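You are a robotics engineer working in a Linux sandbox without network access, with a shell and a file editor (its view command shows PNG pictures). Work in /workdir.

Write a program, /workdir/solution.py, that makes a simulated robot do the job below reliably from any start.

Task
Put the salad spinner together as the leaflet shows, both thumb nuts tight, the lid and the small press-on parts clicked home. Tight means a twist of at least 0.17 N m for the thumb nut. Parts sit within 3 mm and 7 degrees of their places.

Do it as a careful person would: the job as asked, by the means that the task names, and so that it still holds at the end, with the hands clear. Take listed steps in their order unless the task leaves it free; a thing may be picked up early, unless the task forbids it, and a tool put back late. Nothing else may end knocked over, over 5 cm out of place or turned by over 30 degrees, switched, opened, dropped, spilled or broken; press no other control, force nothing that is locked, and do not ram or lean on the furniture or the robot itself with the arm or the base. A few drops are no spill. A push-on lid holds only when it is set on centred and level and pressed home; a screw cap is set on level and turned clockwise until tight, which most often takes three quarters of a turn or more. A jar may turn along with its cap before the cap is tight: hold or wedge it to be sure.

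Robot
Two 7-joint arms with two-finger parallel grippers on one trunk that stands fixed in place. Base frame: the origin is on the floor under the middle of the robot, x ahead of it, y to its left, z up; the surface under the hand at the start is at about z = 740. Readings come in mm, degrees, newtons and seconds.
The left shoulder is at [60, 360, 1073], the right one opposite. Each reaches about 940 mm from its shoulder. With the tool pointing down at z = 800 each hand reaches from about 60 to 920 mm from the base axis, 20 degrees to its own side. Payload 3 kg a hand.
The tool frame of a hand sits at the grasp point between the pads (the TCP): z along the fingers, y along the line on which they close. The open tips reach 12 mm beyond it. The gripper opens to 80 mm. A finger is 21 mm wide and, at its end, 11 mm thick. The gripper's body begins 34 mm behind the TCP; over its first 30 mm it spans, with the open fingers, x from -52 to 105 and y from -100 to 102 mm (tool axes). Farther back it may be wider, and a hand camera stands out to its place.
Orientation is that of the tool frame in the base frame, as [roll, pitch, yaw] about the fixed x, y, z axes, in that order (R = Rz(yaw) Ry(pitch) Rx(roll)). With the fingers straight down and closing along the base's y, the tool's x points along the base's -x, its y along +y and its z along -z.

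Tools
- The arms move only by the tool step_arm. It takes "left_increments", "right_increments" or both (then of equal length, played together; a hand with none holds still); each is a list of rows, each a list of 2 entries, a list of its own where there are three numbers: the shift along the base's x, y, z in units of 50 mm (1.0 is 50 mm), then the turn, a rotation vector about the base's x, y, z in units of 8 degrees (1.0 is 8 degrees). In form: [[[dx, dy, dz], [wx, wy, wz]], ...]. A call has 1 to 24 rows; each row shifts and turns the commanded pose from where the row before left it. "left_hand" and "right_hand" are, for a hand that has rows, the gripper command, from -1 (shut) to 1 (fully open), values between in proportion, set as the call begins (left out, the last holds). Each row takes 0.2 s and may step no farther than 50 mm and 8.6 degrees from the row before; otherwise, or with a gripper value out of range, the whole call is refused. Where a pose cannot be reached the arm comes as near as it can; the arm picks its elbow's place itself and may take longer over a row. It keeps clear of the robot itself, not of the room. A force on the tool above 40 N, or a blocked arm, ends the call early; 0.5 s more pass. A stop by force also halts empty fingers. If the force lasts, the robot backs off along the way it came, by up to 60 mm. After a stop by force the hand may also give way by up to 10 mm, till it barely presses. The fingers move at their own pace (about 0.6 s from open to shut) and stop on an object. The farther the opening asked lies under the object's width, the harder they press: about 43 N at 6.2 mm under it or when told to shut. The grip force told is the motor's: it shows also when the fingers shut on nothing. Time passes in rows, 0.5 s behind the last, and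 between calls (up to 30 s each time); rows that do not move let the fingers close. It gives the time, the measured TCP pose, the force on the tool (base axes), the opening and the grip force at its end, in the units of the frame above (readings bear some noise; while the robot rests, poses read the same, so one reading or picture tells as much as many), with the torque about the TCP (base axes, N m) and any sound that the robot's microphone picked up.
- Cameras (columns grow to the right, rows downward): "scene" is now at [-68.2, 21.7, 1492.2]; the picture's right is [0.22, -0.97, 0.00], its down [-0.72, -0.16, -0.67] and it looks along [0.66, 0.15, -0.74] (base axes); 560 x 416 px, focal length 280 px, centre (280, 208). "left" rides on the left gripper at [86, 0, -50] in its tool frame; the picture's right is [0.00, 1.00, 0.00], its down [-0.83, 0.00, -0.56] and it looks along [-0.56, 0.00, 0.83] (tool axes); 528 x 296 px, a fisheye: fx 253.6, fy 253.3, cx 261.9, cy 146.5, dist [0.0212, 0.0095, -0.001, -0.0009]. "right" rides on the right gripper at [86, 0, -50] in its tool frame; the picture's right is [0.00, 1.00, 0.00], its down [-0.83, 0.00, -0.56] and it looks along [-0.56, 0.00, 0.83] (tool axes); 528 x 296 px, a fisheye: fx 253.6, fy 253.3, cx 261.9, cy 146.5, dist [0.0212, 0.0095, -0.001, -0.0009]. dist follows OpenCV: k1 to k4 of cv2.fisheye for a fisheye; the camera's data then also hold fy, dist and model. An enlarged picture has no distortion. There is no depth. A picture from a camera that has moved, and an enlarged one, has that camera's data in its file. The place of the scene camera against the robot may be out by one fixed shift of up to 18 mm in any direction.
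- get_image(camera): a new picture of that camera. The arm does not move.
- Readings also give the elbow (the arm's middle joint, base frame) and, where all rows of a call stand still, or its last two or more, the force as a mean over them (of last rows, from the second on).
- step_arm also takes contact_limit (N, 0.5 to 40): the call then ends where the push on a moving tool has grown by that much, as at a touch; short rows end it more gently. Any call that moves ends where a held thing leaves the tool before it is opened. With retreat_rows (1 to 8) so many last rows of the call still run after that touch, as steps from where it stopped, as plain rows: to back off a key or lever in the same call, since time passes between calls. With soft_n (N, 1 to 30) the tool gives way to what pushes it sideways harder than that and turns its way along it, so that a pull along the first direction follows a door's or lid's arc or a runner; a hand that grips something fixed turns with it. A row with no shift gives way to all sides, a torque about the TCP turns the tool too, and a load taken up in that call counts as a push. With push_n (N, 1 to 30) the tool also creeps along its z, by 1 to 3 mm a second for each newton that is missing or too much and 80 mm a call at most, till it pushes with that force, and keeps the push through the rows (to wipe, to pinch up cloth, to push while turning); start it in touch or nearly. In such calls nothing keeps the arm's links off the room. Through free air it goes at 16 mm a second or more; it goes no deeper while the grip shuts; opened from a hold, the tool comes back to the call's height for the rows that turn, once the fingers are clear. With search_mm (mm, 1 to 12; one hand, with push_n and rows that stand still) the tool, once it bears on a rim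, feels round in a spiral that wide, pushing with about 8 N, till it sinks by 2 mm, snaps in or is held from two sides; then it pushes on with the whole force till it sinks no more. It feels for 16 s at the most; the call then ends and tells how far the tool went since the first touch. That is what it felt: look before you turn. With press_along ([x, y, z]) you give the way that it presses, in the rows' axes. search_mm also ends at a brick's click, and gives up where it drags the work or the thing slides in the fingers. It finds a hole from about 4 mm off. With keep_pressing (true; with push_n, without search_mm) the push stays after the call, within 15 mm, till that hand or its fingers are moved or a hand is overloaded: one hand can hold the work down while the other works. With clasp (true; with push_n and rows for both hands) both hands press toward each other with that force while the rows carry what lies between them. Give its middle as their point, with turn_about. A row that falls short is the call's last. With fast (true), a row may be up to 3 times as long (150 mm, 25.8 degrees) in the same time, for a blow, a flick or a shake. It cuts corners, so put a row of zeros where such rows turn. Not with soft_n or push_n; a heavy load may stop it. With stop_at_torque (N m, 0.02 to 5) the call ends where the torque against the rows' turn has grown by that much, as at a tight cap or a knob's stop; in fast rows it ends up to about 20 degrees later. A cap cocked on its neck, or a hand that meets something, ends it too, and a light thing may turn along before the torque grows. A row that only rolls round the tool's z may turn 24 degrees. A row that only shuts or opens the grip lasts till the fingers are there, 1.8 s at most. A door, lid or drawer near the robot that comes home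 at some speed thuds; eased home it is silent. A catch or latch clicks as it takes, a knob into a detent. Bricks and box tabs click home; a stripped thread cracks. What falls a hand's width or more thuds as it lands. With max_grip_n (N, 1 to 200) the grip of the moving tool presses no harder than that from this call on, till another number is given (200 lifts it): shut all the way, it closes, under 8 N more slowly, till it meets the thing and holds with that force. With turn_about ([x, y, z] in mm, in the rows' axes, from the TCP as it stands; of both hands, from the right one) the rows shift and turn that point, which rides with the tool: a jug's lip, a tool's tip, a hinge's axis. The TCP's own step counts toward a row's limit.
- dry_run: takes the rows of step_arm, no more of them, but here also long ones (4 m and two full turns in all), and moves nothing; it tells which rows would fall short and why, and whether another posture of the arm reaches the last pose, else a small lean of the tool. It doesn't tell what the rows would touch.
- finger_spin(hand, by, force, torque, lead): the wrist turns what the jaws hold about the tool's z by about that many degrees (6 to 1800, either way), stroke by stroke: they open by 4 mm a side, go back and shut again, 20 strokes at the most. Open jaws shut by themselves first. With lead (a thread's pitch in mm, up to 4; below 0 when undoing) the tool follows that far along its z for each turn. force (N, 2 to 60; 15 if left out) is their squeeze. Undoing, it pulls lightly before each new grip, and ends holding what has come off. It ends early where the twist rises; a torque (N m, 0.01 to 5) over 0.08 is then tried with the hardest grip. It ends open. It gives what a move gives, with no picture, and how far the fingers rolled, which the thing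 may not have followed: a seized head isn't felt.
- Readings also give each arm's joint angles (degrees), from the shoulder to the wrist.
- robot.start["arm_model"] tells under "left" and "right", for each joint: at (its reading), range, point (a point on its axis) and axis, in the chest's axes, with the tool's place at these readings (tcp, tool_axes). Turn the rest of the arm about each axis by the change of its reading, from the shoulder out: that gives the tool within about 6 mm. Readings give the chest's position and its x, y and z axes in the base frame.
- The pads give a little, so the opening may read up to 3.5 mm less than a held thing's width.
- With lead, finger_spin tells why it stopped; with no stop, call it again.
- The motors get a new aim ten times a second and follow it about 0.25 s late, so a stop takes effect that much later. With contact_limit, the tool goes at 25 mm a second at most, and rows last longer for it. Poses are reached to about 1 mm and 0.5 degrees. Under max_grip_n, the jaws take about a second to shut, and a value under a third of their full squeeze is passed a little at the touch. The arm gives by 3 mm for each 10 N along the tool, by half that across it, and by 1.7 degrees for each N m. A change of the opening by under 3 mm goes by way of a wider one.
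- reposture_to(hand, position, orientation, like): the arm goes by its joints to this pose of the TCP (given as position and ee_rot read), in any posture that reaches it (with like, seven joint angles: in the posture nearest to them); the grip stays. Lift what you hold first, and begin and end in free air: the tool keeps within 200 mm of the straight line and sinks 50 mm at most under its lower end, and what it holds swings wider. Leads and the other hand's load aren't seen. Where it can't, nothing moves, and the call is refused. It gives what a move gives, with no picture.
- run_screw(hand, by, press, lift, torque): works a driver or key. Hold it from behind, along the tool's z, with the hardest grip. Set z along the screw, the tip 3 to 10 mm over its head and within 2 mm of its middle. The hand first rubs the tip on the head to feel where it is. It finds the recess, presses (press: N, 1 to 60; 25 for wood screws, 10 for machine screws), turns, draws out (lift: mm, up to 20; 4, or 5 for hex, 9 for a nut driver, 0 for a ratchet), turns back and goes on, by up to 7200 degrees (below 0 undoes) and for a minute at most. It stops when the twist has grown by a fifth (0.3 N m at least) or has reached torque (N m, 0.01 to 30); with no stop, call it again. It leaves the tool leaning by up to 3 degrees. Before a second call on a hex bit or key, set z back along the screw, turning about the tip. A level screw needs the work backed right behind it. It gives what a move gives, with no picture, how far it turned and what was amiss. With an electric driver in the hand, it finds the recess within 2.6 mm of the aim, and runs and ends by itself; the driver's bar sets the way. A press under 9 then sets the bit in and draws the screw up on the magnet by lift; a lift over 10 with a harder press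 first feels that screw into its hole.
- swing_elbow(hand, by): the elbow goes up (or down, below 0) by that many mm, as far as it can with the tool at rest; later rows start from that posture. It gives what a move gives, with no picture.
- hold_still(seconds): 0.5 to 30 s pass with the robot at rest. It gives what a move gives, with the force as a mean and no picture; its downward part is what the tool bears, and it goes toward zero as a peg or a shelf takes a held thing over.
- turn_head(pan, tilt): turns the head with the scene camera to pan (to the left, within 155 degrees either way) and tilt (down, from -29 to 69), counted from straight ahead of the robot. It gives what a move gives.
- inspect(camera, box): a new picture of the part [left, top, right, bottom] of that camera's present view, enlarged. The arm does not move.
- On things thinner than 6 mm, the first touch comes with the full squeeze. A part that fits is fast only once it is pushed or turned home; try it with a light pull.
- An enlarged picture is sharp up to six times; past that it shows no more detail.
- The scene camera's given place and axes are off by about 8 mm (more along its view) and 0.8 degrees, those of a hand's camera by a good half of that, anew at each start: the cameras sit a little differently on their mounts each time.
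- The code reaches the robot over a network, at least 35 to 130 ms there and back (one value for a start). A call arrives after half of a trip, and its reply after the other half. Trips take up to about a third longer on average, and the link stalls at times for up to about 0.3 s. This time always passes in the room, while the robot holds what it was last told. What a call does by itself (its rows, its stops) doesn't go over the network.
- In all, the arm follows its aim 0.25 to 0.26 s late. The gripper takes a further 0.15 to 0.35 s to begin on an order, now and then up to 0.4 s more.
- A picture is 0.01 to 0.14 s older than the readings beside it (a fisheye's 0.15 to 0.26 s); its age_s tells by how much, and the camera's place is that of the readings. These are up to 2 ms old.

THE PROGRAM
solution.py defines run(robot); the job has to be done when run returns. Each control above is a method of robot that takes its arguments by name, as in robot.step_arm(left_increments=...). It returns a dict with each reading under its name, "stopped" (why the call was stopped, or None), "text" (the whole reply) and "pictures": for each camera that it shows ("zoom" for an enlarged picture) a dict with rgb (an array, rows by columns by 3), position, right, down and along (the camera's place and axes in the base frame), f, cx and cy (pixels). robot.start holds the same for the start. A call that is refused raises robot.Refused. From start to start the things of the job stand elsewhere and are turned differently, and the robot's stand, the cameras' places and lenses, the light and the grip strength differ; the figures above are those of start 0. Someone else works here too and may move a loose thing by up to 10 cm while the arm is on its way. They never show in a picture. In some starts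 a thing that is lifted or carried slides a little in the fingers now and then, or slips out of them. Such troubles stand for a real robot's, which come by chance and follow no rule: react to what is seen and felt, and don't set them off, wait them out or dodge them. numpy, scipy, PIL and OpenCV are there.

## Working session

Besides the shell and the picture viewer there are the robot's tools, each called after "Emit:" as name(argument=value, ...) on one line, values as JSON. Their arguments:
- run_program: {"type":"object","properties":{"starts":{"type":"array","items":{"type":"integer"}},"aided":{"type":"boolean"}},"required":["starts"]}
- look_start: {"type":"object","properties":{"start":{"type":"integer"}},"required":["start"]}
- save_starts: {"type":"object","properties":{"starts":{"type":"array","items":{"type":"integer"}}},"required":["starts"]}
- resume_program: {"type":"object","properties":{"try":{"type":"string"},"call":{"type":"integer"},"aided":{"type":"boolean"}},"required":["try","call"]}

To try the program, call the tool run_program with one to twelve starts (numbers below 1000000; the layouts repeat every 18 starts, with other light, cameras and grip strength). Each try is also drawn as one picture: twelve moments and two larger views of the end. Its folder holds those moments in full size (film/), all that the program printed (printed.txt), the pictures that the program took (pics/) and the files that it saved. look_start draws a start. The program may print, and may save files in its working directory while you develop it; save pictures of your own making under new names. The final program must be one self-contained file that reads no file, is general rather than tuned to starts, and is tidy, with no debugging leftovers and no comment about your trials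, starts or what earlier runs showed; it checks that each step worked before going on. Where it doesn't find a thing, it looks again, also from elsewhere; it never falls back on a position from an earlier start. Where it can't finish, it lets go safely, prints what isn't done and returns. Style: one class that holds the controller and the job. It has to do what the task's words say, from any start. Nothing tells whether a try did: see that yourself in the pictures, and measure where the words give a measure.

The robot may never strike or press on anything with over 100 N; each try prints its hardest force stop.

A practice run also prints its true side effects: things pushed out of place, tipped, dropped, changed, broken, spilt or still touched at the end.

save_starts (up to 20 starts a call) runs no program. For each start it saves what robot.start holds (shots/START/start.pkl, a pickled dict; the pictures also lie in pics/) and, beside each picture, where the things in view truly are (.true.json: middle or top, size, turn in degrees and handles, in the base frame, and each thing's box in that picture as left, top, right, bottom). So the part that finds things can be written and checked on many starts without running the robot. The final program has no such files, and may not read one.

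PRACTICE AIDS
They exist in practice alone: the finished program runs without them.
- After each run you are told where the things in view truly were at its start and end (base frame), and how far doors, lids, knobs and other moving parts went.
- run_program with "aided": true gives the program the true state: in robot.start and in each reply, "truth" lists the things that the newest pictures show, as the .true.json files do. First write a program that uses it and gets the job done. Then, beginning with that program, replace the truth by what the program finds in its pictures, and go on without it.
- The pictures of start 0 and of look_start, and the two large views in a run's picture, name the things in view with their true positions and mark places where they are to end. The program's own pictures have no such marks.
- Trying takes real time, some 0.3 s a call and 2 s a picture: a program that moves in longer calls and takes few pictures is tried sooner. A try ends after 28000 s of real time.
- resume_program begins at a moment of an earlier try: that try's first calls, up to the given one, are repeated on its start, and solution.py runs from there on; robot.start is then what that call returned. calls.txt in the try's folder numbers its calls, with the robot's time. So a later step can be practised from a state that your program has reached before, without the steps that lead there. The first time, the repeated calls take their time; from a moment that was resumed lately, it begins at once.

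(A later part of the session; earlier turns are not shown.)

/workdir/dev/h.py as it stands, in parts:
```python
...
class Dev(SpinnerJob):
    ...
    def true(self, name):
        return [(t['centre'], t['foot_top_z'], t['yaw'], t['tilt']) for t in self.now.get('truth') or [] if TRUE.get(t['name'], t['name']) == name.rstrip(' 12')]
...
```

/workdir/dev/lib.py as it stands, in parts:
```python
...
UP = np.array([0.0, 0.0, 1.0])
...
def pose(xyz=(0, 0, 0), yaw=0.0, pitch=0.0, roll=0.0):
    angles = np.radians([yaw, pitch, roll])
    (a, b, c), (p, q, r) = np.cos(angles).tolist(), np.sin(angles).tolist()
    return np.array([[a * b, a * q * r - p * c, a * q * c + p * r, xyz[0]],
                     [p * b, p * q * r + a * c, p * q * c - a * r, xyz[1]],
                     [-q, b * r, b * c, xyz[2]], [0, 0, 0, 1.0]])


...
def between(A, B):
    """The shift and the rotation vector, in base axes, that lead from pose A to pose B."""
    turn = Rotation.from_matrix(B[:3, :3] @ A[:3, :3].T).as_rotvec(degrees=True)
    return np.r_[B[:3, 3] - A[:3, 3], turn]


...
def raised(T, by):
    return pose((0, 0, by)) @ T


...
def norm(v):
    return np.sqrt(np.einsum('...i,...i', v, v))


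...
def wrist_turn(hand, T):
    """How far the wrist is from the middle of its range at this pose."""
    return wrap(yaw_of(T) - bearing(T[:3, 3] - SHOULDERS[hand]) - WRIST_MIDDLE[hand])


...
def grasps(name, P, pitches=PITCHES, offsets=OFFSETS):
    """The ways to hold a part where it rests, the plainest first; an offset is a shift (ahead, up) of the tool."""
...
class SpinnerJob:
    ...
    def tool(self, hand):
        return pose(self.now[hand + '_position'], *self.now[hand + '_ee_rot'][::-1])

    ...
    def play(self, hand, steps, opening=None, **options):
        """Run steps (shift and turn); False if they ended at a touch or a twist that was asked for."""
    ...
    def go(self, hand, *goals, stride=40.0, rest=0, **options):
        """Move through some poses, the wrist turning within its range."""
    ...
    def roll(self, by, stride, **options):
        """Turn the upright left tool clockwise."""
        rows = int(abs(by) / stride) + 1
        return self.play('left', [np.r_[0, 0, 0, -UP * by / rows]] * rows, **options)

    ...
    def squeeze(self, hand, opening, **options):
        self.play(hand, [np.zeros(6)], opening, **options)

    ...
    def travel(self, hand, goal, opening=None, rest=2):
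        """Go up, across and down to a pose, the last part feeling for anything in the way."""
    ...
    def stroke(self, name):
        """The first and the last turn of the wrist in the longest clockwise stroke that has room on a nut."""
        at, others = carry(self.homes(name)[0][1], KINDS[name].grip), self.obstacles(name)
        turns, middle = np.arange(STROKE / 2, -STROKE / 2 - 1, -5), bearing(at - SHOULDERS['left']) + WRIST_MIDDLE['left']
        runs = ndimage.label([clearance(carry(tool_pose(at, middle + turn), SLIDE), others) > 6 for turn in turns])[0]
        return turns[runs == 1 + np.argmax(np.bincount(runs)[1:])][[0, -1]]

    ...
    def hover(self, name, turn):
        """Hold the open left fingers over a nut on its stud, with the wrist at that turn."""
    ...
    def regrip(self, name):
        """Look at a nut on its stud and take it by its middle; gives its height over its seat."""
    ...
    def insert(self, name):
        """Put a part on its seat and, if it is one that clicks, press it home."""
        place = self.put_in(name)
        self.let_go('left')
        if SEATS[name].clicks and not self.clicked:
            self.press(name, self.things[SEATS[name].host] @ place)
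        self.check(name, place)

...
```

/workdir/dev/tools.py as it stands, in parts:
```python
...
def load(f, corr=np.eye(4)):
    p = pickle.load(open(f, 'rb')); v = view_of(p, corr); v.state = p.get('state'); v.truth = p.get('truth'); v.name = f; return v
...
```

Emit:
run_program(starts=[0])

```text
start 0: the program ran to its end; ended at 80 s after 57 calls; force stops 0; side effects: none; picture: runs/040_start0/film.png
truly, at the start (base frame, mm): spinner bowl middle [566.0, 288.0, 790.0], turned 83.0 degrees; pivot bush middle [653.0, -65.0, 752.0], turned -131.0 degrees; spinner basket middle [757.0, 531.0, 792.0], turned -91.0 degrees; small gear middle [623.0, -221.0, 745.0], turned -13.0 degrees; idler gear middle [601.0, 114.0, 745.0], turned 67.0 degrees; large gear middle [660.0, 6.0, 768.0], turned -90.0 degrees; gear cover middle [745.0, -64.0, 758.0], turned -90.0 degrees; spinner crank middle [523.0, -245.0, 753.0], turned 53.0 degrees; spinner lid middle [541.0, 525.0, 778.0], turned 3.0 degrees; thumb nut middle [725.0, 136.0, 747.0], turned -64.0 degrees; thumb nut middle [483.0, 96.0, 747.0], turned 175.0 degrees; brake button middle [821.0, -114.0, 751.0], turned 180.0 degrees; drain stopper middle [478.0, 144.0, 751.0], turned 56.0 degrees; axle cap middle [455.0, -128.0, 746.0], turned 134.0 degrees; spinner grip middle [846.0, 8.0, 750.0], turned 94.0 degrees; gear tray middle [645.0, -64.0, 749.0], turned -90.0 degrees
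truly, at the end (base frame, mm): spinner bowl middle [566.0, 288.0, 790.0], turned 83.0 degrees; pivot bush middle [653.0, -65.0, 752.0], turned -131.0 degrees; spinner basket middle [757.0, 531.0, 792.0], turned -91.0 degrees; small gear middle [623.0, -221.0, 745.0], turned -13.0 degrees; idler gear middle [601.0, 114.0, 745.0], turned 67.0 degrees; large gear middle [660.0, 6.0, 768.0], turned -90.0 degrees; gear cover middle [745.0, -64.0, 758.0], turned -90.0 degrees; spinner crank middle [523.0, -245.0, 753.0], turned 53.0 degrees; spinner lid middle [541.0, 525.0, 778.0], turned 3.0 degrees; thumb nut middle [725.0, 136.0, 747.0], turned -64.0 degrees; thumb nut middle [483.0, 96.0, 747.0], turned 175.0 degrees; brake button middle [821.0, -114.0, 751.0], turned 180.0 degrees; drain stopper middle [478.0, 144.0, 751.0], turned 56.0 degrees; axle cap middle [455.0, -128.0, 746.0], turned 134.0 degrees; spinner grip middle [846.0, 8.0, 750.0], turned 94.0 degrees; gear tray middle [645.0, -64.0, 749.0], turned -90.0 degrees
0.7] 30 None [0.4, -0.9, 1.2]
80 [ 0.5 -0.2 -0.3  0.   0.   0.1] [-0.1 -0.6 -0.7] 17 None [-1.0, 0.9, 0.5]
65 [-0.6 -0.5  1.3  0.   0.   0.1] [-0.2 -0.6 -0.6] 5 None [-0.3, -0.5, 0.3]
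50 [ 0.4 -0.1 -0.1  0.   0.   0.1] [-0.1 -0.6 -0.7] 2 None [-0.6, -0.5, 0.0]
35 [ 8.2  6.6  0.7 -0.   0.1 -0. ] [-0.2 -0.7 -0.7] 1 stopped in row 2 (right hand): the force on the tool changed by as much as was asked (hand on the other arm); the commanded pose now lies on the row's line, as far along as the tool got [-0.7, -1.1, -0.1]
clock: 44.4
left_position: [620.2, 200.7, 1010.7]
left_ee_rot: [-179.8, 0.0, 69.8]
left_force: [-0.4, 0.3, -0.5]
left_moment: [-0.01, 0.02, -0.06]
left_gripper_width: 21.6
left_finger_force: 0.1
left_joint angles: [15.1, 9.5, 0.7, 115.6, -0.1, 55.1, -94.3]
left_elbow: [190.9, 322.0, 1372.2]
right_position: [583.4, 165.0, 992.0]
right_ee_rot: [-179.9, 60.1, -134.9]
right_force: [-0.7, -1.1, -0.1]
r
CONF 0 60 180 reach True True [ 0.2 -0.7  0.   0.1  0.  -0.1] [-1.4 -0.3  0.6 -0.1 -0.2  0.2] [-43.6, 34.5, 84.5, 135.7, -148.7, 24.7, 118.7]
right hand would fall short: row 21, 22 (row 21: the arm would meet the other arm; short by 8.0 mm and 0.0 degrees; no clear posture reaches the last pose from here; it does with the tool turned by [11.0, -4.0, 9.0] degrees about the base axes)
model [(140, 43), (120, 26), (100, 10), (80, 2), (60, 2), (40, 3), (20, 2)]
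CONF 35 60 0 reach True True [ 0.   1.6 -0.2  0.   0.   0.3] [-0.1 -0.5 -0.2 -0.1 -0.1 -0.2] [-26.1, 49.8, 52.0, 97.5, -139.9, -31.6, 74.0]
right hand would fall short: row 19, 21 (row 19: joint 5, 6 at its end (1 is at the shoulder); short by 10.0 mm and 1.0 degrees; another posture of the arm reaches the last pose)
model [(140, 100), (120, 80), (100, 60), (80, 40), (60, 21), (40, 5), (20, 3)]
CONF -35 60 0 reach True True [-0.4 -0.3  0.   0.3 -0.   0.1] [ 0.2  0.2  1.   0.3 -0.3 -0.2] [-6.3, 49.3, 83.2, 126.8, -116.9, 84.2, 118.4]
every row is in reach
model [(140, 100), (120, 80), (100, 60), (80, 40), (60, 21), (40, 5), (20, 3)]
CONF 0 45 0 reach True True [-0.1  0.2 -0.1 -0.1 -0.2  0. ] [ 1.7  1.  -1.7 -0.2  0.1  0. ] [-45.6, 81.2, 93.9, 139.5, -119.9, 58.9, 61.4]
right hand would fall short: row 17, 18, 19, 20, 21, 22 (row 17: the arm would meet the other arm; short by 4.0 mm and 0.0 degrees; no clear posture reaches the last pose from here; it does with the tool turned by [8.0, 7.0, 11.0] degrees about the base axes)
model [(140, 78), (120, 58), (100, 39), (80, 19), (60, 6), (40, 2), (20, 1)]
```

```bash
cd /workdir; head -c 3500 runs/040_start0/printed.txt; python - <<'EOF'
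import pickle
s = pickle.load(open('/workdir/shots/0/start.pkl','rb'))
for j in s['arm_model']['right']['joints'] if 'joints' in s['arm_model']['right'] else [s['arm_model']['right']]: print(j)
EOF
```

```text
CONF 0 60 0 reach True True [ 0.3  2.1  0.5 -0.1 -0.1  0. ] [-0.6  0.5  0.3 -0.   0.1  0.1] [-44.0, 34.7, 84.9, 136.1, -148.6, 25.1, 118.3]
every row is in reach
model [(140, 100), (120, 80), (100, 60), (80, 40), (60, 21), (40, 5), (20, 3)]
140 [ 1.2  1.2 -0.   0.1  0.1  0.2] [0.2 1.7 0.5] 100 None [-0.4, 0.0, 0.8]
125 [-0.2 -0.5  0.3  0.2 -0.4 -0.4] [0.2 1.7 0.5] 82 None [-0.1, -0.2, 0.0]
110 [-0.7 -0.5  0.3 -0.4  0.3  0.1] [0.2 1.7 0.5] 68 None [-0.7, 0.0, -0.9]
95 [-0.1 -0.8 -0.5  0.2  0.   0.2] [0.2 1.7 0.5] 53 None [0.5, 0.1, 0.0]
80 [ 1.3  0.2 -0.8  0.2 -0.   0.1] [0.2 1.7 0.5] 39 None [-0.2, 0.2, 0.1]
65 [-1.1  1.1  0.1 -0.3 -0.1 -0.5] [0.2 1.7 0.5] 24 None [-0.5, -0.1, 0.1]
50 [-0.4 -0.1 -0.1 -0.2 -0.1  0.1] [0.3 1.8 0.4] 11 None [-0.6, 0.5, -0.8]
35 [ 1.  -0.2 -0.4  0.2 -0.   0.1] [0.2 1.7 0.5] 2 None [-1.0, -0.8, 0.7]
20 [11.3  9.8 -0.7  0.1  0.1  0.1] [0.2 1.5 0.4] 2 stopped in row 2 (right hand): the force on the tool changed by as much as was asked (hand on the other arm); the commanded pose now lies on the row's line, as far along as the tool got [-1.2, -1.1, 0.6]
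clock: 24.7
left_position: [619.8, 198.5, 1009.6]
left_ee_rot: [-179.9, 0.1, 45.0]
left_force: [1.2, 0.4, 0.7]
left_moment: [-0.03, -0.01, -0.01]
left_gripper_width: 21.6
left_finger_force: 0.1
left_joint angles: [13.9, 9.6, 2.3, 115.7, -0.4, 54.9, -118.6]
left_elbow: [188.6, 326.6, 1370.6]
right_position: [590.9, 172.4, 993.4]
right_ee_rot: [-179.7, 60.0, -134.8]
right_force: [-1.2, -1.1, 0.6]
ri
CONF 0 60 25 reach True True [-0.1 -0.6 -0.6 -0.  -0.1  0.2] [-0.2 -0.9 -0.5  0.   0.   0.1] [-43.8, 34.6, 84.9, 135.9, -148.3, 25.0, 118.1]
every row is in reach
model [(140, 73), (120, 53), (100, 34), (80, 16), (60, 2), (40, 2), (20, 1)]
140 [0.9 1.  0.1 0.  0.  0.1] [-0.2 -0.5 -0.7] 75 None [1.1, 0.3, -0.1]
125 [-0.1 -0.4  0.3  0.   0.   0.1] [-0.1 -0.5 -0.7] 58 None [-0.3, 0.6, 0.0]
110 [-0.9  0.2  0.1  0.   0.   0.1] [-0.2 -0.5 -0.6] 43 None [0.0, -0.4, 0.0]
95 [ 0.4 -0.1 -0.8  0.  -0.  -0.5] [-0.2 -0.5 -0.7] 30 None [0.4, -0.9, 1.2]
80 [ 0.5 -0.2 -0.3  0.   0.   0.1] [-0.1 -0.6 -0.7] 17 None [-1.0, 0.9, 0.5]
65 [-0.6 -0.5  1.3  0.   0.   0.1] [-0.2 -0.6 -0.6] 5 None [-0.3, -0.5, 0.3]
50 [ 0.4 -0.1 -0.1  0.   0.   0.1] [-0.1 -0.6 -0.7] 2 None [-0.6, -0.5, 0.0]
35 [ 8.2  6.6  0.7 -0.   0.1 -0. ] [-0.2 -0.7 -0.7] 1 stopped in row 2 (right hand): the force on the tool changed by as much as was asked (hand on the other arm); the commanded pose now lies on the row's line, as far along as the tool got [-0.7, -1.1, -0.1]
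clock: 44.4
left_position: [620.2, 200.7, 1010.7]
left_ee_rot: [-179.8, 0.0, 69.8]
left_force: [-0.4, 0.3, -0.5]
left_moment: [-0.01, 0.02, -0.06]
left_gripper_width: 21.6
left_finger_force: 0.1
left_joint angles: [15.1, 9.5, 0.7, 115.6, -0.1, 55.1, -94.3]
left_elbow: [190.9, 322.0, 1372.2]
right_position: [583.4, 165.0, 992.0]
right_ee_rot: [-179.9, 60.1, -134.9]
right_force: [-0.7, -1.1, -0.1]
r
CONF 0 60 180 reach True True [ 0.2 -0.7  0.   0.1  0.  -0.1] [-1.4 -0.3  0.6 -0.1 -0.2  0.2] [-43.6, 34.5, 84.5, 135.7, -148.7, 24.7, 118.7]
right hand would fall short: row 21, 22 (row 21: the arm would meet the other arm; short by 8.0 mm and 0.0 degrees; no clear posture reaches the last pose from here; it does with the tool turned by [11.0, -4.0, 9.0] degrees about the base axes)
model [(140, 43), (120, 26), (100, 10), (80, 2), (60, 2), (40, 3), (20, 2)]
CONF 35 60 0 reach True True [ 0.   1.6 -0.2  0.   0.   0.3] [-0.1 -0.5 -0.2 -0.1 -0.1 -0.2] [-26.1, 49.8{'at': [12.24, -1.33, 6.02, 120.4, 0.16, 60.92, 18.16], 'range': [[-164.0, 164.0], [-99.0, 99.0], [-164.0, 164.0], [6.0, 174.0], [-164.0, 164.0], [-33.0, 179.0], [-209.0, 119.0]], 'point': [[60.0, -360.0, 0.0], [60.0, -360.0, 0.0], [52.8, -361.6, 315.9], [131.1, -335.7, 317.8], [488.0, -218.3, 203.3], [488.0, -218.3, 203.3], [571.6, -190.8, 96.3]], 'axis': [[0.0, 0.0, 1.0], [-0.2119, 0.9773, 0.0], [-0.0227, -0.0049, 0.9997], [-0.3133, 0.9497, -0.0024], [0.8304, 0.2727, -0.4859], [-0.312, 0.9501, 0.0], [0.0001, 0.0, -1.0]], 'slides': [False, False, False, False, False, False, False], 'tcp': [571.7, -190.8, -3.7], 'tool_axes': [[-1.0, -0.0003, -0.0001], [-0.0003, 1.0, 0.0], [0.0001, 0.0, -1.0]]}
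```

View /workdir/runs/040_start0/film.png

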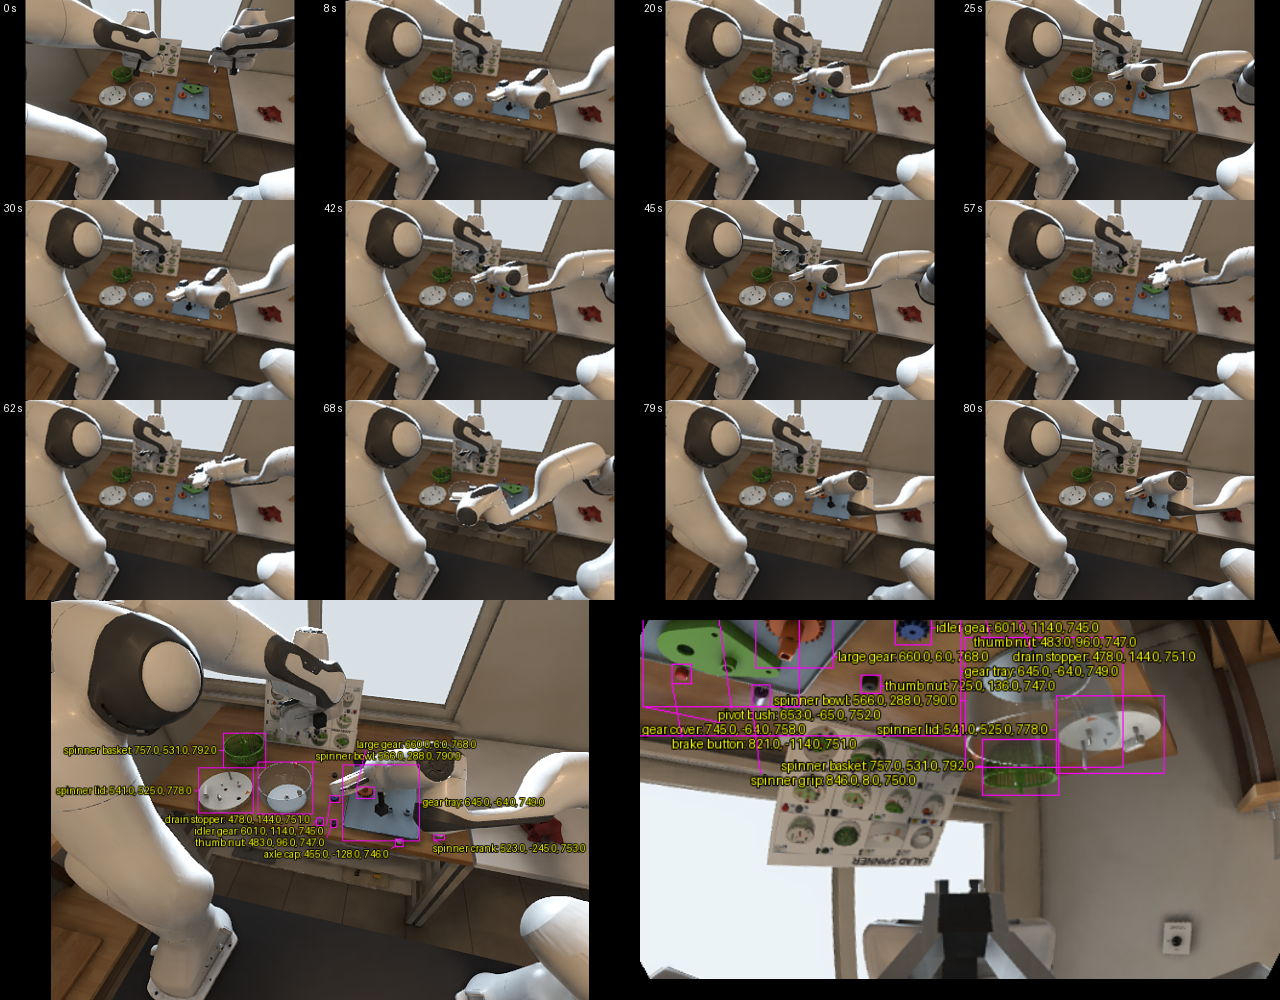

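```bash
cd /workdir; cat dev/nuts.py; grep -n "def tighten" -A32 src_039/d_job.py; grep -n "def screw_on" -A32 src_039/d_job.py; for s in 0 4 8 11; do echo == $s; python dev/nuts.py 039_$s | tail -30; done
```

```text
import pickle,glob,sys,re
import numpy as np
run=f'/workdir/runs/{sys.argv[1].replace("_","_start")}'
lines=open(run+'/log.txt').read().split('\n')
tw={}
for l in lines:
    m=re.match(r'#(\d+) .*roll<(tighten|screw_on).*?\[([^]]*)\] \[([^]]*)\] F \[([^]]*)\] M \[([^]]*)\]',l)
    if m: tw[int(m[1])]=(m[2][0],float(m[3].split(',')[2]),float(m[6].split(',')[2]),float(m[5].split(',')[2]),float(m[4].split(',')[2]))
last=0
for f in sorted(glob.glob(run+'/p????.pkl')):
    n=int(f[-8:-4]); seg=[v for k,v in tw.items() if last<k<n]; last=n
    if not seg and n<min(tw)-12: continue
    if n>max(tw)+25: break
    p=pickle.load(open(f,'rb')); T=p['truth'] or []
    lid=[t for t in T if t['name']=='spinner lid']; nuts=[t for t in T if t['name']=='thumb nut' and t['centre'][2]>800]
    if not lid: continue
    print(n,'lid',[int(x) for x in lid[0]['centre'][:2]],int(lid[0]['yaw']),'nuts',[(int((t['yaw']-lid[0]['yaw'])%360),int(t['foot_top_z'][0])) for t in nuts],' '.join(f'{int(100*v[2])}' for v in seg if v[0]=='t'), ('z %.1f-%.1f'%(seg[0][1],seg[-1][1]) if seg else ''), ('s to %d'%seg[0][4] if seg and seg[0][0]=='s' else ''))
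600:    def tighten(self):
601-        """Twist the held nut, pushing so that the spinner stands fast; False if it is not yet down or not yet tight."""
602-        twists, height = [], self.tool('left')[2, 3]
603-        while len(twists) < 12 and self.tool('left')[2, 3] > height - 2.5:
604-            self.roll(4, 5, push_n=15)
605-            twists.append(self.now['left_moment'][2])
606-            if len(twists) > 3 and not 0.08 < np.mean(twists[-3:]) < TWIST + 0.05:
607-                break
608-        return len(twists) > 3 and np.convolve(twists, np.ones(4) / 4, 'valid').max() > TWIST
609-
610-    def screw_on(self, name):
611-        """Run a nut down its stud stroke by stroke, and tighten it."""
612-        snug = False
613-        for _ in range(40):
614-            if not snug:
615-                snug = not self.roll(wrist_turn('left', self.tool('left')) - self.stroke(name)[1], 11.7, push_n=4, stop_at_torque=0.1)
616-            elif self.tighten():
617-                return
618-            else:
619-                snug = False
620-            self.regrip(name)
621-        raise RuntimeError(f'the {name} does not get tight')
622-
623-    def work_in(self, name, T):
624-        """Lower the held part till the tool has pose T; where it catches, feel for the hole or rock the part."""
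625-        seat, down = SEATS[name], {'press_along': [0, 0, -1]}
626-        for limit in (5, 10, 10, 10, 10):
627-            left = self.sink('left', raised(T, -3), limit, 4) - 3
628-            if self.clicked or left < 3:
629-                return
630-            if limit > 5 and left > seat.entry - seat.short - 3:
631-                self.play('left', np.zeros((2, 6)), push_n=8, search_mm=3, **down)
632-            if limit > 5 and name in (*TEETH, 'crank'):
610:    def screw_on(self, name):
611-        """Run a nut down its stud stroke by stroke, and tighten it."""
612-        snug = False
613-        for _ in range(40):
614-            if not snug:
615-                snug = not self.roll(wrist_turn('left', self.tool('left')) - self.stroke(name)[1], 11.7, push_n=4, stop_at_torque=0.1)
616-            elif self.tighten():
617-                return
618-            else:
619-                snug = False
620-            self.regrip(name)
621-        raise RuntimeError(f'the {name} does not get tight')
622-
623-    def work_in(self, name, T):
624-        """Lower the held part till the tool has pose T; where it catches, feel for the hole or rock the part."""
625-        seat, down = SEATS[name], {'press_along': [0, 0, -1]}
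626-        for limit in (5, 10, 10, 10, 10):
627-            left = self.sink('left', raised(T, -3), limit, 4) - 3
628-            if self.clicked or left < 3:
629-                return
630-            if limit > 5 and left > seat.entry - seat.short - 3:
631-                self.play('left', np.zeros((2, 6)), push_n=8, search_mm=3, **down)
632-            if limit > 5 and name in (*TEETH, 'crank'):
633-                self.play('left', np.outer([2] * 4 + [-2] * 8 + [2] * 4, np.r_[0, 0, 0, UP]), push_n=5, **down)
634-        raise RuntimeError(f'the {name} does not go home')
635-
636-    def insert(self, name):
637-        seat, way = SEATS[name], self.bring(name)
638-        place, self.clicked = inv(self.things[seat.host]) @ way.home, False
639-        if seat.short < seat.entry:
640-            self.work_in(name, raised(way.tool, seat.short))
641-        if name in NUTS:
642-            self.screw_on(name)
== 0
350 lid [562, 290] 83 nuts [(233, 886)]   
359 lid [563, 288] 81 nuts [(333, 867)]  z 882.6-882.6 s to -14
367 lid [563, 285] 80 nuts [(63, 866)]  z 882.8-882.8 s to -14
376 lid [563, 285] 80 nuts [(153, 865)]  z 881.8-881.8 s to -14
384 lid [563, 285] 80 nuts [(242, 864)]  z 880.9-880.9 s to -14
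392 lid [563, 284] 79 nuts [(332, 864)]  z 880.9-880.9 s to -14
402 lid [563, 284] 79 nuts [(61, 863)]  z 880.3-880.3 s to -15
410 lid [561, 281] 79 nuts [(150, 862)]  z 878.8-878.8 s to -15
418 lid [561, 280] 79 nuts [(239, 861)]  z 877.4-877.4 s to -15
427 lid [561, 280] 79 nuts [(234, 861)]  z 878.1-878.1 s to -109
438 lid [561, 280] 79 nuts [(214, 861)] 14 20 21 27 26 35 z 877.3-877.0 
443 lid [561, 280] 79 nuts [(214, 861)]   
453 lid [561, 280] 79 nuts [(265, 885), (214, 861)]   
462 lid [561, 280] 79 nuts [(74, 867), (214, 861)]  z 882.4-882.4 s to 67
470 lid [563, 279] 77 nuts [(241, 866), (214, 861)]  z 883.3-883.3 s to 68
479 lid [564, 279] 76 nuts [(42, 866), (214, 861)]  z 883.2-883.2 s to 62
487 lid [564, 279] 75 nuts [(203, 865), (215, 861)]  z 882.4-882.4 s to 63
495 lid [564, 278] 75 nuts [(3, 865), (214, 861)]  z 882.8-882.8 s to 62
503 lid [565, 278] 71 nuts [(167, 864), (215, 861)]  z 882.0-882.0 s to 62
511 lid [565, 278] 71 nuts [(321, 863), (215, 861)]  z 879.6-879.6 s to 57
520 lid [566, 278] 71 nuts [(117, 863), (214, 861)]  z 879.8-879.8 s to 57
528 lid [567, 278] 69 nuts [(273, 862), (214, 861)]  z 879.4-879.4 s to 56
537 lid [567, 278] 69 nuts [(67, 862), (214, 861)]  z 878.3-878.3 s to 56
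545 lid [567, 277] 68 nuts [(269, 861), (215, 861)]  z 877.9-877.9 s to 103
561 lid [568, 279] 67 nuts [(244, 861), (214, 861)] 6 13 20 21 23 22 17 19 30 27 33 z 878.6-877.1 
566 lid [568, 279] 67 nuts [(244, 861), (214, 861)]   
== 4
321 lid [708, 195] 170 nuts [(266, 863)]  z 878.9-878.9 s to -13
329 lid [708, 195] 170 nuts [(356, 862)]  z 878.4-878.4 s to -14
337 lid [708, 195] 170 nuts [(86, 861)]  z 877.6-877.6 s to -14
345 lid [708, 195] 170 nuts [(80, 861)]  z 878.8-878.8 s to -109
360 lid [709, 196] 169 nuts [(57, 861)] 9 7 13 18 21 21 23 28 30 z 878.4-877.1 
367 lid [709, 196] 169 nuts [(57, 861)]   
377 lid [709, 196] 169 nuts [(57, 861), (313, 886)]   
386 lid [709, 197] 169 nuts [(57, 861), (205, 867)]  z 882.7-882.7 s to -10
394 lid [709, 197] 169 nuts [(58, 861), (90, 867)]  z 882.5-882.5 s to -10
402 lid [709, 197] 169 nuts [(58, 861), (331, 866)]  z 882.1-882.1 s to -9
411 lid [709, 198] 169 nuts [(57, 861), (211, 866)]  z 881.7-881.7 s to -9
420 lid [709, 198] 169 nuts [(57, 861), (91, 866)]  z 882.4-882.4 s to -10
428 lid [709, 198] 169 nuts [(57, 861), (331, 865)]  z 880.5-880.5 s to -10
436 lid [711, 198] 168 nuts [(57, 861), (212, 865)]  z 880.4-880.4 s to -10
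445 lid [711, 198] 168 nuts [(57, 861), (97, 865)]  z 881.6-881.6 s to -10
453 lid [710, 198] 168 nuts [(57, 861), (341, 864)]  z 880.1-880.1 s to -10
461 lid [710, 198] 168 nuts [(57, 861), (227, 864)]  z 881.1-881.1 s to -9
472 lid [710, 198] 168 nuts [(57, 861), (111, 864)]  z 880.1-880.1 s to -10
481 lid [710, 198] 168 nuts [(57, 861), (356, 863)]  z 880.3-880.3 s to -10
489 lid [710, 199] 168 nuts [(58, 861), (241, 863)]  z 879.0-879.0 s to -9
498 lid [710, 199] 168 nuts [(58, 861), (125, 863)]  z 879.1-879.1 s to -10
507 lid [710, 199] 168 nuts [(58, 861), (10, 862)]  z 877.8-877.8 s to -10
515 lid [710, 199] 168 nuts [(57, 861), (255, 862)]  z 879.2-879.2 s to -10
524 lid [710, 199] 168 nuts [(57, 861), (140, 862)]  z 877.9-877.9 s to -9
532 lid [710, 199] 169 nuts [(57, 861), (24, 862)]  z 877.9-877.9 s to -10
540 lid [710, 199] 169 nuts [(57, 861), (317, 861)]  z 878.4-878.4 s to 37
555 lid [710, 199] 169 nuts [(57, 861), (294, 861)] 7 9 10 17 17 18 25 28 27 28 z 878.1-876.5 
562 lid [710, 199] 169 nuts [(57, 861), (294, 861)]   
571 lid [710, 199] 169 nuts [(57, 861), (294, 861)]   
576 lid [710, 199] 169 nuts [(57, 861), (294, 861)]   
== 8
377 lid [573, 176] -95 nuts [(226, 884)]   
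387 lid [573, 176] -95 nuts [(316, 867)]  z 882.5-882.5 s to -14
395 lid [573, 176] -95 nuts [(46, 866)]  z 882.5-882.5 s to -14
403 lid [573, 176] -94 nuts [(135, 865)]  z 881.2-881.2 s to -14
411 lid [572, 177] -94 nuts [(226, 864)]  z 880.6-880.6 s to -14
419 lid [573, 177] -94 nuts [(317, 864)]  z 880.1-880.1 s to -14
427 lid [573, 177] -94 nuts [(47, 863)]  z 878.8-878.8 s to -14
435 lid [573, 177] -95 nuts [(140, 862)]  z 878.3-878.3 s to -14
443 lid [573, 177] -94 nuts [(230, 861)]  z 877.8-877.8 s to -12
455 lid [574, 177] -95 nuts [(206, 861)] 5 13 17 20 24 33 40 z 879.3-879.1 
461 lid [574, 177] -95 nuts [(206, 861)]   
483 lid [574, 177] -95 nuts [(206, 861)]   
494 lid [574, 177] -95 nuts [(206, 861), (267, 886)]   
506 lid [574, 177] -95 nuts [(207, 861), (47, 867)]  z 881.6-881.6 s to -24
514 lid [572, 175] -96 nuts [(207, 861), (184, 866)]  z 883.6-883.6 s to -24
523 lid [571, 174] -95 nuts [(207, 861), (311, 865)]  z 882.6-882.6 s to -24
531 lid [569, 172] -96 nuts [(206, 861), (87, 865)]  z 882.0-882.0 s to -24
543 lid [567, 169] -97 nuts [(206, 861), (217, 864)]  z 882.0-882.0 s to -24
551 lid [565, 166] -101 nuts [(207, 861), (356, 864)]  z 881.0-881.0 s to -25
559 lid [560, 161] -104 nuts [(206, 861), (133, 863)]  z 880.9-880.9 s to -25
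567 lid [559, 160] -104 nuts [(206, 861), (267, 862)]  z 880.3-880.3 s to -25
576 lid [557, 159] -105 nuts [(207, 861), (48, 862)]  z 879.3-879.3 s to -25
585 lid [555, 158] -105 nuts [(207, 861), (272, 861)]  z 878.8-878.8 s to 59
596 lid [555, 157] -105 nuts [(207, 861), (250, 861)] 12 8 16 26 28 36 z 878.5-878.5 
604 lid [555, 157] -105 nuts [(207, 861), (250, 861)]   
616 lid [555, 157] -105 nuts [(207, 861), (250, 861)]   
== 11
400 lid [684, 214] 5 nuts [(69, 861)]  z 878.1-878.1 s to -105
412 lid [684, 213] 5 nuts [(69, 861)] 20 18 13 11 10 z 878.4-876.0 
420 lid [684, 213] 5 nuts [(69, 861)]  z 878.3-878.3 s to -105
436 lid [685, 213] 5 nuts [(64, 861)] 19 20 23 14 14 13 16 18 28 32 28 z 877.3-875.2 
445 lid [685, 213] 5 nuts [(64, 861)]   
456 lid [685, 213] 5 nuts [(64, 861), (327, 885)]   
468 lid [685, 213] 5 nuts [(64, 861), (76, 867)]  z 881.3-881.3 s to -6
476 lid [685, 212] 5 nuts [(64, 861), (175, 866)]  z 881.5-881.5 s to -6
484 lid [685, 211] 4 nuts [(65, 861), (275, 865)]  z 881.9-881.9 s to -6
493 lid [686, 210] 4 nuts [(64, 861), (16, 864)]  z 881.3-881.3 s to -6
501 lid [686, 210] 4 nuts [(65, 861), (116, 864)]  z 880.3-880.3 s to -6
509 lid [686, 208] 5 nuts [(64, 861), (214, 863)]  z 879.5-879.5 s to -6
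518 lid [687, 207] 5 nuts [(64, 861), (315, 862)]  z 880.1-880.1 s to -6
526 lid [687, 207] 5 nuts [(64, 861), (53, 862)]  z 878.0-878.0 s to -7
534 lid [691, 207] 2 nuts [(64, 861), (331, 861)]  z 878.8-878.8 s to 168
550 lid [698, 211] -4 nuts [(64, 861), (316, 861)] 8 3 12 12 13 14 15 13 15 z 877.6-875.3 
558 lid [696, 211] -2 nuts [(64, 861), (315, 861)]  z 877.8-877.8 s to -107
571 lid [698, 212] -3 nuts [(64, 861), (314, 861)] 19 18 15 12 11 14 z 877.7-875.4 
579 lid [696, 210] 0 nuts [(64, 861), (312, 861)]  z 877.9-877.9 s to -108
593 lid [706, 215] -8 nuts [(64, 861), (311, 861)] 22 16 8 20 16 16 10 z 878.2-875.8 
601 lid [703, 213] -4 nuts [(64, 861), (313, 861)]  z 877.8-877.8 s to -107
614 lid [704, 212] -3 nuts [(64, 861), (312, 861)] 16 20 18 17 11 z 878.2-875.8 
622 lid [703, 211] 0 nuts [(64, 861), (312, 861)]  z 877.7-877.7 s to -108
634 lid [703, 211] 0 nuts [(64, 861), (311, 861)] 12 18 19 20 13 z 879.0-876.6 
642 lid [702, 210] 1 nuts [(64, 861), (312, 861)]  z 878.4-878.4 s to -106
654 lid [703, 210] 1 nuts [(64, 861), (311, 861)] 18 20 15 13 11 z 878.6-876.2 
662 lid [702, 210] 2 nuts [(64, 861), (311, 861)]  z 878.0-878.0 s to -107
676 lid [708, 212] -2 nuts [(64, 861), (310, 861)] 18 16 14 14 11 5 14 z 877.9-875.5 
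683 lid [708, 212] -2 nuts [(64, 861), (310, 861)]   
693 lid [778, 140] -146 nuts [(64, 879), (311, 885)]   
```

```bash
cd /workdir; cat dev/build.py; grep -n "^#34[0-9]" runs/039_start4/log.txt | cut -c1-220; sed -n 344,347p runs/039_start4/calls.txt | cut -c1-200; ls runs/039_start4/*.pkl | tr '\n' ' ' | sed 's#runs/039_start4/##g'
```

```text
import sys, glob, base64, zlib
src = ''.join(open(f).read() for f in sorted(glob.glob('/workdir/src/[a-z]_*.py')))
extra = ''
for f in sys.argv[1:]:
    if f.endswith('.py'): extra += open('/workdir/dev/' + f).read()
    else:
        if ':' in f:
            run, n = f.split(':'); f = glob.glob(f'/workdir/runs/{run}*/s%04d.pkl' % int(n))[0]; print(f)
        extra += '\nSTATE = %r\n' % base64.b64encode(zlib.compress(open(f, 'rb').read()))
open('/workdir/solution.py', 'w').write(src + extra)
open('/workdir/dev/lib.py', 'w').write(src)
compile(src + extra, 'solution.py', 'exec')
547:#340 625s l  roll<screw_on<insert<insert<assemble<run [759.4, 185.7, 878.8] [179.9, -0.1, -109.7] F [0.0, 0.4, 0.3] M [-0.02, -0.02, 0.03] w 20.6 {'stopped': 'stopped in row 2 (left hand): the torque grew by the amou
548:#341 627s l  squeeze<let_go<regrip<screw_on<insert<in [759.3, 185.7, 878.7] [179.9, -0.2, -109.7] F [0.0, 0.4, 0.1] M [0.0, 0.01, -0.02] w 32.2 
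549:#342 627s l  regrip<screw_on<insert<insert<assemble<r [758.9, 185.8, 894.3] [179.9, -0.1, -109.7] F [-0.3, 0.2, -0.2] M [-0.03, 0.02, 0.0] w 32.2 
550:#343 628s l  roll<regrip<screw_on<insert<insert<assem [759.3, 185.5, 894.8] [179.9, -0.1, -104.2] F [0.0, 0.0, 0.5] M [0.01, 0.0, 0.02] w 32.2 
551:#344 629s l  regrip<screw_on<insert<insert<assemble<r [759.2, 185.5, 894.9] [179.9, -0.1, -104.2] F [-0.3, 0.2, -0.1] M [-0.04, 0.02, -0.01] w 32.2 
552:#345 629s l inspect picture<regrip<screw_on<insert<insert<as [759.2, 185.5, 894.9] [179.9, -0.1, -104.2] F [-0.3, 0.2, -0.1] M [-0.04, 0.02, -0.01] w 32.2 
553:#345 629s    locate lid [707.5 195.  828.  169.8   0.    0. ] moved [-0.1  0.1  0.   0.   0.   0.1] score 0.59 206
554:#345 629s    locate lid [707.5 195.  828.  169.8   0.    0. ] moved [-15.6 -28.4   0.    0.    0.   36.1] score 0.59 206
555:#345 629s    locate nut 1 [758.9 185.3 861.3 169.8   0.    0. ] moved [ 0.3 -0.5 -4.7  0.   0.   0. ] score 0.69 336
556:#346 631s l  regrip<screw_on<insert<insert<assemble<r [758.9, 186.3, 877.2] [179.9, -0.1, -104.2] F [-0.6, 0.3, -0.7] M [0.02, 0.05, 0.01] w 32.2 
557:#347 632s l  settle<regrip<screw_on<insert<insert<ass [759.1, 185.3, 878.5] [179.9, -0.1, -104.2] F [0.4, -0.4, -0.7] M [-0.02, -0.01, 0.03] w 32.2 
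558:#348 633s l  squeeze<close_on<regrip<screw_on<insert< [759.2, 185.2, 878.5] [180.0, -0.1, -104.2] F [2.1, -0.2, -0.2] M [-0.02, -0.04, -0.02] w 20.6 
559:#349 634s l  roll<tighten<screw_on<insert<insert<asse [759.3, 185.2, 878.4] [-180.0, -0.1, -107.8] F [-3.2, 0.3, 9.8] M [0.07, 0.16, 0.09] w 20.6 
344 629.1 s step_arm
345 629.2 s inspect
346 631.1 s step_arm
347 631.9 s step_arm
p0007.pkl p0009.pkl p0011.pkl p0013.pkl p0016.pkl p0018.pkl p0020.pkl p0022.pkl p0027.pkl p0029.pkl p0032.pkl p0034.pkl p0036.pkl p0038.pkl p0046.pkl p0048.pkl p0050.pkl p0052.pkl p0060.pkl p0069.pkl p0075.pkl p0079.pkl p0087.pkl p0093.pkl p0098.pkl p0106.pkl p0114.pkl p0120.pkl p0128.pkl p0139.pkl p0145.pkl p0157.pkl p0176.pkl p0186.pkl p0193.pkl p0198.pkl p0208.pkl p0214.pkl p0219.pkl p0230.pkl p0235.pkl p0239.pkl p0257.pkl p0271.pkl p0280.pkl p0289.pkl p0297.pkl p0305.pkl p0313.pkl p0321.pkl p0329.pkl p0337.pkl p0345.pkl p0360.pkl p0367.pkl p0377.pkl p0386.pkl p0394.pkl p0402.pkl p0411.pkl p0420.pkl p0428.pkl p0436.pkl p0445.pkl p0453.pkl p0461.pkl p0472.pkl p0481.pkl p0489.pkl p0498.pkl p0507.pkl p0515.pkl p0524.pkl p0532.pkl p0540.pkl p0555.pkl p0562.pkl p0571.pkl p0576.pkl p0583.pkl p0604.pkl p0614.pkl p0622.pkl p0627.pkl p0634.pkl p0642.pkl p0647.pkl p0657.pkl p0663.pkl p0666.pkl p0676.pkl p0682.pkl s0052.pkl s0075.pkl s0093.pkl s0120.pkl s0145.pkl s0193.pkl s0214.pkl s0235.pkl s0360.pkl s0555.pkl s0576.pkl s0622.pkl s0642.pkl s0663.pkl s0682.pkl 
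```

```bash
cd /workdir; python - <<'EOF'
import pickle, sys
sys.path.insert(0, 'dev')
p = pickle.load(open('runs/039_start4/p0345.pkl', 'rb'))['job']
print(p.keys(), p['fitted'], p['held'], list(p['things']))
p['held'] = {}
if 'nut 1' not in p['fitted']: p['fitted'].append('nut 1')
pickle.dump(p, open('dev/state_4_345.pkl', 'wb'))
EOF
cat > dev/e12.py <<'EOF'
def run(robot):
    j = Dev(robot); name = 'nut 1'
    def truth():
        l = j.true('lid'); n = [t for t in j.true('nut') if t[0][2] > 800]
        return (np.round(l[0][0][:2], 1), l[0][2], round((n[0][2] - l[0][2]) % 360, 1)) if l and n else None
    M = np.array([[j.play('left', np.zeros((k, 6))), *j.now['left_moment']][1:] for k in (1, 4) for _ in range(8)])
    print('moment noise 1 row', M[:8].std(0) * 100, '4 rows', M[8:].std(0) * 100, 'mean', M.mean(0) * 100)
    turn = wrist_turn('left', j.tool('left')); turn = max(turn, j.stroke(name)[1] + 50)
    for grip, P in ((21, 0), (21, 2), (21, 4), (21, 6), (21, 9), (200, 0), (200, 3), (200, 6), (200, 9)):
        j.hover(name, turn)
        j.squeeze('left', 33, max_grip_n=grip)
        j.regrip(name); before = truth(); out = []; z = j.tool('left')[2, 3]
        for k in range(12):
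            j.play('left', np.outer([1, 0, 0], np.r_[0, 0, 0, -3 * UP]), **({'push_n': P} if P else {}))
            out.append((*j.now['left_force'], j.now['left_moment'][2]))
        out = np.array(out)
        print(f'grip {grip} ({j.now["left_finger_force"]}) P {P} before', before, 'M', ' '.join('%d' % (100 * m) for m in out[:, 3]), 'Fz', out[[2, 6, 11], 2], 'lat', norm(out[[2, 6, 11], :2]), 'dz %.1f' % (j.tool('left')[2, 3] - z))
    j.hover(name, turn); j.regrip(name); print(truth()); j.hover(name, turn)
    P = j.things['lid']; G = min((w.tool for w in grasps('lid', P, [0], [(0, 0)])), key=lambda T: abs(wrist_turn('left', T)))
    j.travel('left', raised(G, 30), 30); j.go('left', G, stride=5, contact_limit=4); j.squeeze('left', 0)
    H = pose((-60, 130, 0)) @ G @ pose(yaw=50 * np.sign(wrist_turn('left', G)))
    j.go('left', raised(G, 10), raised(H, 10), stride=8); j.go('left', H, stride=3, contact_limit=4); j.squeeze('left', 30); j.go('left', raised(H, 120))
EOF
python dev/build.py h.py e12.py dev/state_4_345.pkl
```

```text
dict_keys(['things', 'fitted', 'held', 'ground', 'leaflet', 'shoved', 'correction', 'n', 'mount']) ['bowl', 'bush', 'basket', 'lid', 'small gear', 'idler gear', 'large gear', 'cover'] {} ['tray', 'bowl', 'crank', 'button', 'cap', 'nut 2', 'stopper', 'grip', 'bush', 'basket', 'lid', 'small gear', 'idler gear', 'large gear', 'cover', 'nut 1']
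```

Emit:
resume_program(try="039_start4", call=345, aided=true)

```text
start 4: the program ran to its end; ended at 885 s after 223 calls; force stops 0; side effects: none; picture: runs/041_start4/film.png
truly, at the start (base frame, mm): spinner bowl middle [710.0, 198.0, 790.0], turned 175.0 degrees; pivot bush middle [623.0, -35.0, 752.0], turned -3.0 degrees; spinner basket middle [846.0, 476.0, 792.0], turned 8.0 degrees; small gear middle [550.0, -39.0, 749.0], turned -173.0 degrees; idler gear middle [607.0, -301.0, 745.0], turned 139.0 degrees; large gear middle [532.0, 280.0, 764.0], turned -124.0 degrees; gear cover middle [745.0, -114.0, 758.0], turned -90.0 degrees; spinner crank middle [505.0, 75.0, 753.0], turned -112.0 degrees; spinner lid middle [615.0, 449.0, 778.0], turned -94.0 degrees; thumb nut middle [616.0, 29.0, 747.0], turned -9.0 degrees; thumb nut middle [621.0, -152.0, 751.0], turned 21.0 degrees; brake button middle [507.0, -130.0, 755.0], turned 90.0 degrees; drain stopper middle [662.0, -310.0, 751.0], turned 20.0 degrees; axle cap middle [663.0, -32.0, 750.0], turned -177.0 degrees; spinner grip middle [514.0, -184.0, 759.0], turned 65.0 degrees; gear tray middle [645.0, -114.0, 749.0], turned -90.0 degrees
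truly, at the end (base frame, mm): spinner bowl middle [703.0, 304.0, 790.0], turned 76.0 degrees; spinner basket middle [699.0, 306.0, 802.0], turned -118.0 degrees; large gear middle [712.0, 362.0, 869.0], turned -173.0 degrees; gear cover middle [711.0, 319.0, 859.0], turned 76.0 degrees; spinner crank middle [505.0, 75.0, 753.0], turned -112.0 degrees; spinner lid middle [699.0, 306.0, 866.0], turned 77.0 degrees; thumb nut middle [687.0, 255.0, 868.0], turned 126.0 degrees; thumb nut middle [621.0, -152.0, 751.0], turned 21.0 degrees; brake button middle [507.0, -130.0, 755.0], turned 90.0 degrees; drain stopper middle [662.0, -310.0, 751.0], turned 20.0 degrees; axle cap middle [663.0, -32.0, 750.0], turned -177.0 degrees; spinner grip middle [514.0, -184.0, 759.0], turned 65.0 degrees; red napkin middle [616.0, -646.0, 762.0]; spinner leaflet middle [999.0, 75.0, 873.0], turned -87.0 degrees
moment noise 1 row [1.7 1.2 1.8] 4 rows [1.3 1.8 1.7] mean [-0.6  0.1 -0.4]
grip 21 (23.1) P 0 before (array([707., 195.]), 169.0, 80.0) M 7 5 7 6 9 9 16 13 17 5 11 13 Fz [-0.1  0.  -0.3] lat [1.2 0.3 1.6] dz -0.4
grip 21 (18.9) P 2 before (array([706., 196.]), 166.0, 62.0) M 14 11 7 7 11 6 7 7 7 13 17 17 Fz [ 2.7  2.6 -0.5] lat [0.6 0.5 0.7] dz -0.6
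grip 21 (18.3) P 4 before (array([706., 197.]), 164.0, 61.0) M 13 15 15 12 12 10 10 1 3 11 15 16 Fz [4.9 2.7 4.8] lat [0.9 0.9 1.7] dz -1.6
grip 21 (19.0) P 6 before (array([706., 197.]), 164.0, 59.0) M 14 20 14 14 12 7 7 5 0 10 14 12 Fz [4.5 5.2 5.3] lat [0.7 0.5 0.9] dz -2.2
grip 21 (17.9) P 9 before (array([706., 197.]), 163.0, 59.0) M 11 14 7 17 15 9 9 8 3 12 15 8 Fz [9.5 9.5 8.3] lat [3.8 4.1 4.1] dz -2.1
grip 200 (37.9) P 0 before (array([709., 201.]), 159.0, 58.0) M 3 11 17 2 1 4 13 12 15 7 8 10 Fz [ 1.1 -0.3 -0.7] lat [2.1 0.3 1. ] dz 0.3
grip 200 (38.0) P 3 before (array([722., 220.]), 132.0, 57.0) M 14 13 26 24 28 28 26 31 27 20 18 12 Fz [1.6 3.1 2.9] lat [1.3 0.2 0.8] dz -0.5
grip 200 (37.5) P 6 before (array([724., 221.]), 128.0, 53.0) M 12 14 9 13 18 23 27 30 24 22 16 15 Fz [6.3 6.7 6.1] lat [0.8 0.9 0.7] dz -1.3
grip 200 (37.8) P 9 before (array([724., 221.]), 127.0, 52.0) M 20 4 12 10 18 24 30 28 22 18 21 16 Fz [9.  9.5 9.4] lat [2.2 1.  0.8] dz -1.9
(array([724., 221.]), 127.0, 49.0)
```

```bash
cd /workdir; for r in runs/039_* runs/037_* runs/038_*; do python - "$r" <<'EOF'
import pickle, glob, sys
r = sys.argv[1]; F = [pickle.load(open(f,'rb'))['state']['left_finger_force'] for f in sorted(glob.glob(r + '/p????.pkl'))[18:30]]
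print(r[5:], max(F) if F else None, end=' | ')
EOF
done
cat > dev/e12.py <<'EOF'
def run(robot):
    j = Dev(robot); name = 'nut 1'
    def truth():
        l = j.true('lid'); n = [t for t in j.true('nut') if t[0][2] > 800]
        return (l[0][2], round((n[0][2] - l[0][2]) % 360, 1)) if l and n else None
    turn = wrist_turn('left', j.tool('left')); turn = max(turn, j.stroke(name)[1] + 60)
    for grip, P, thr, stride in ((21, 4, 0.1, 1.5), (21, 4, 0.14, 1.5), (21, 4, 0.17, 1.5), (21, 4, 0.2, 1.5), (21, 4, 0.23, 1.5), (21, 4, 0.2, 4), (21, 4, 0.24, 4), (21, 4, 0.28, 4), (21, 4, 0.28, 10), (21, 7, 0.28, 10),
                               (200, 4, 0.26, 1.5), (200, 4, 0.32, 1.5), (200, 7, 0.32, 1.5), (200, 7, 0.38, 1.5), (200, 10, 0.38, 1.5), (200, 10, 0.45, 4)):
        j.hover(name, turn)
        j.squeeze('left', 33, max_grip_n=grip)
        j.regrip(name); before = truth(); T = j.tool('left')
        j.play('left', np.zeros((2, 6)), push_n=P); m0 = j.now['left_moment'][2]
        done = j.roll(35, stride, push_n=P, stop_at_torque=thr)
        print(before, f'grip {j.now["left_finger_force"]} P {P} thr {thr} stride {stride}:', 'ran' if done else 'STOP', between(T, j.tool('left'))[[2, 5]], 'M', m0, j.now['left_moment'][2], 'Fz', j.now['left_force'][2])
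    j.hover(name, turn); j.regrip(name); print(truth()); j.hover(name, turn)
EOF
python dev/build.py h.py e12.py dev/state_4_345.pkl
```

```text
039_start0 43.3 | 039_start1 22.6 | 039_start11 28.0 | 039_start14 0.2 | 039_start2 35.4 | 039_start3 26.3 | 039_start4 38.3 | 039_start5 41.1 | 039_start6 0.1 | 039_start8 45.5 | 037_start0 0.2 | 037_start11 28.3 | 037_start13 32.3 | 037_start17 35.9 | 037_start2 35.1 | 037_start4 38.6 | 038_start2 None | 
```

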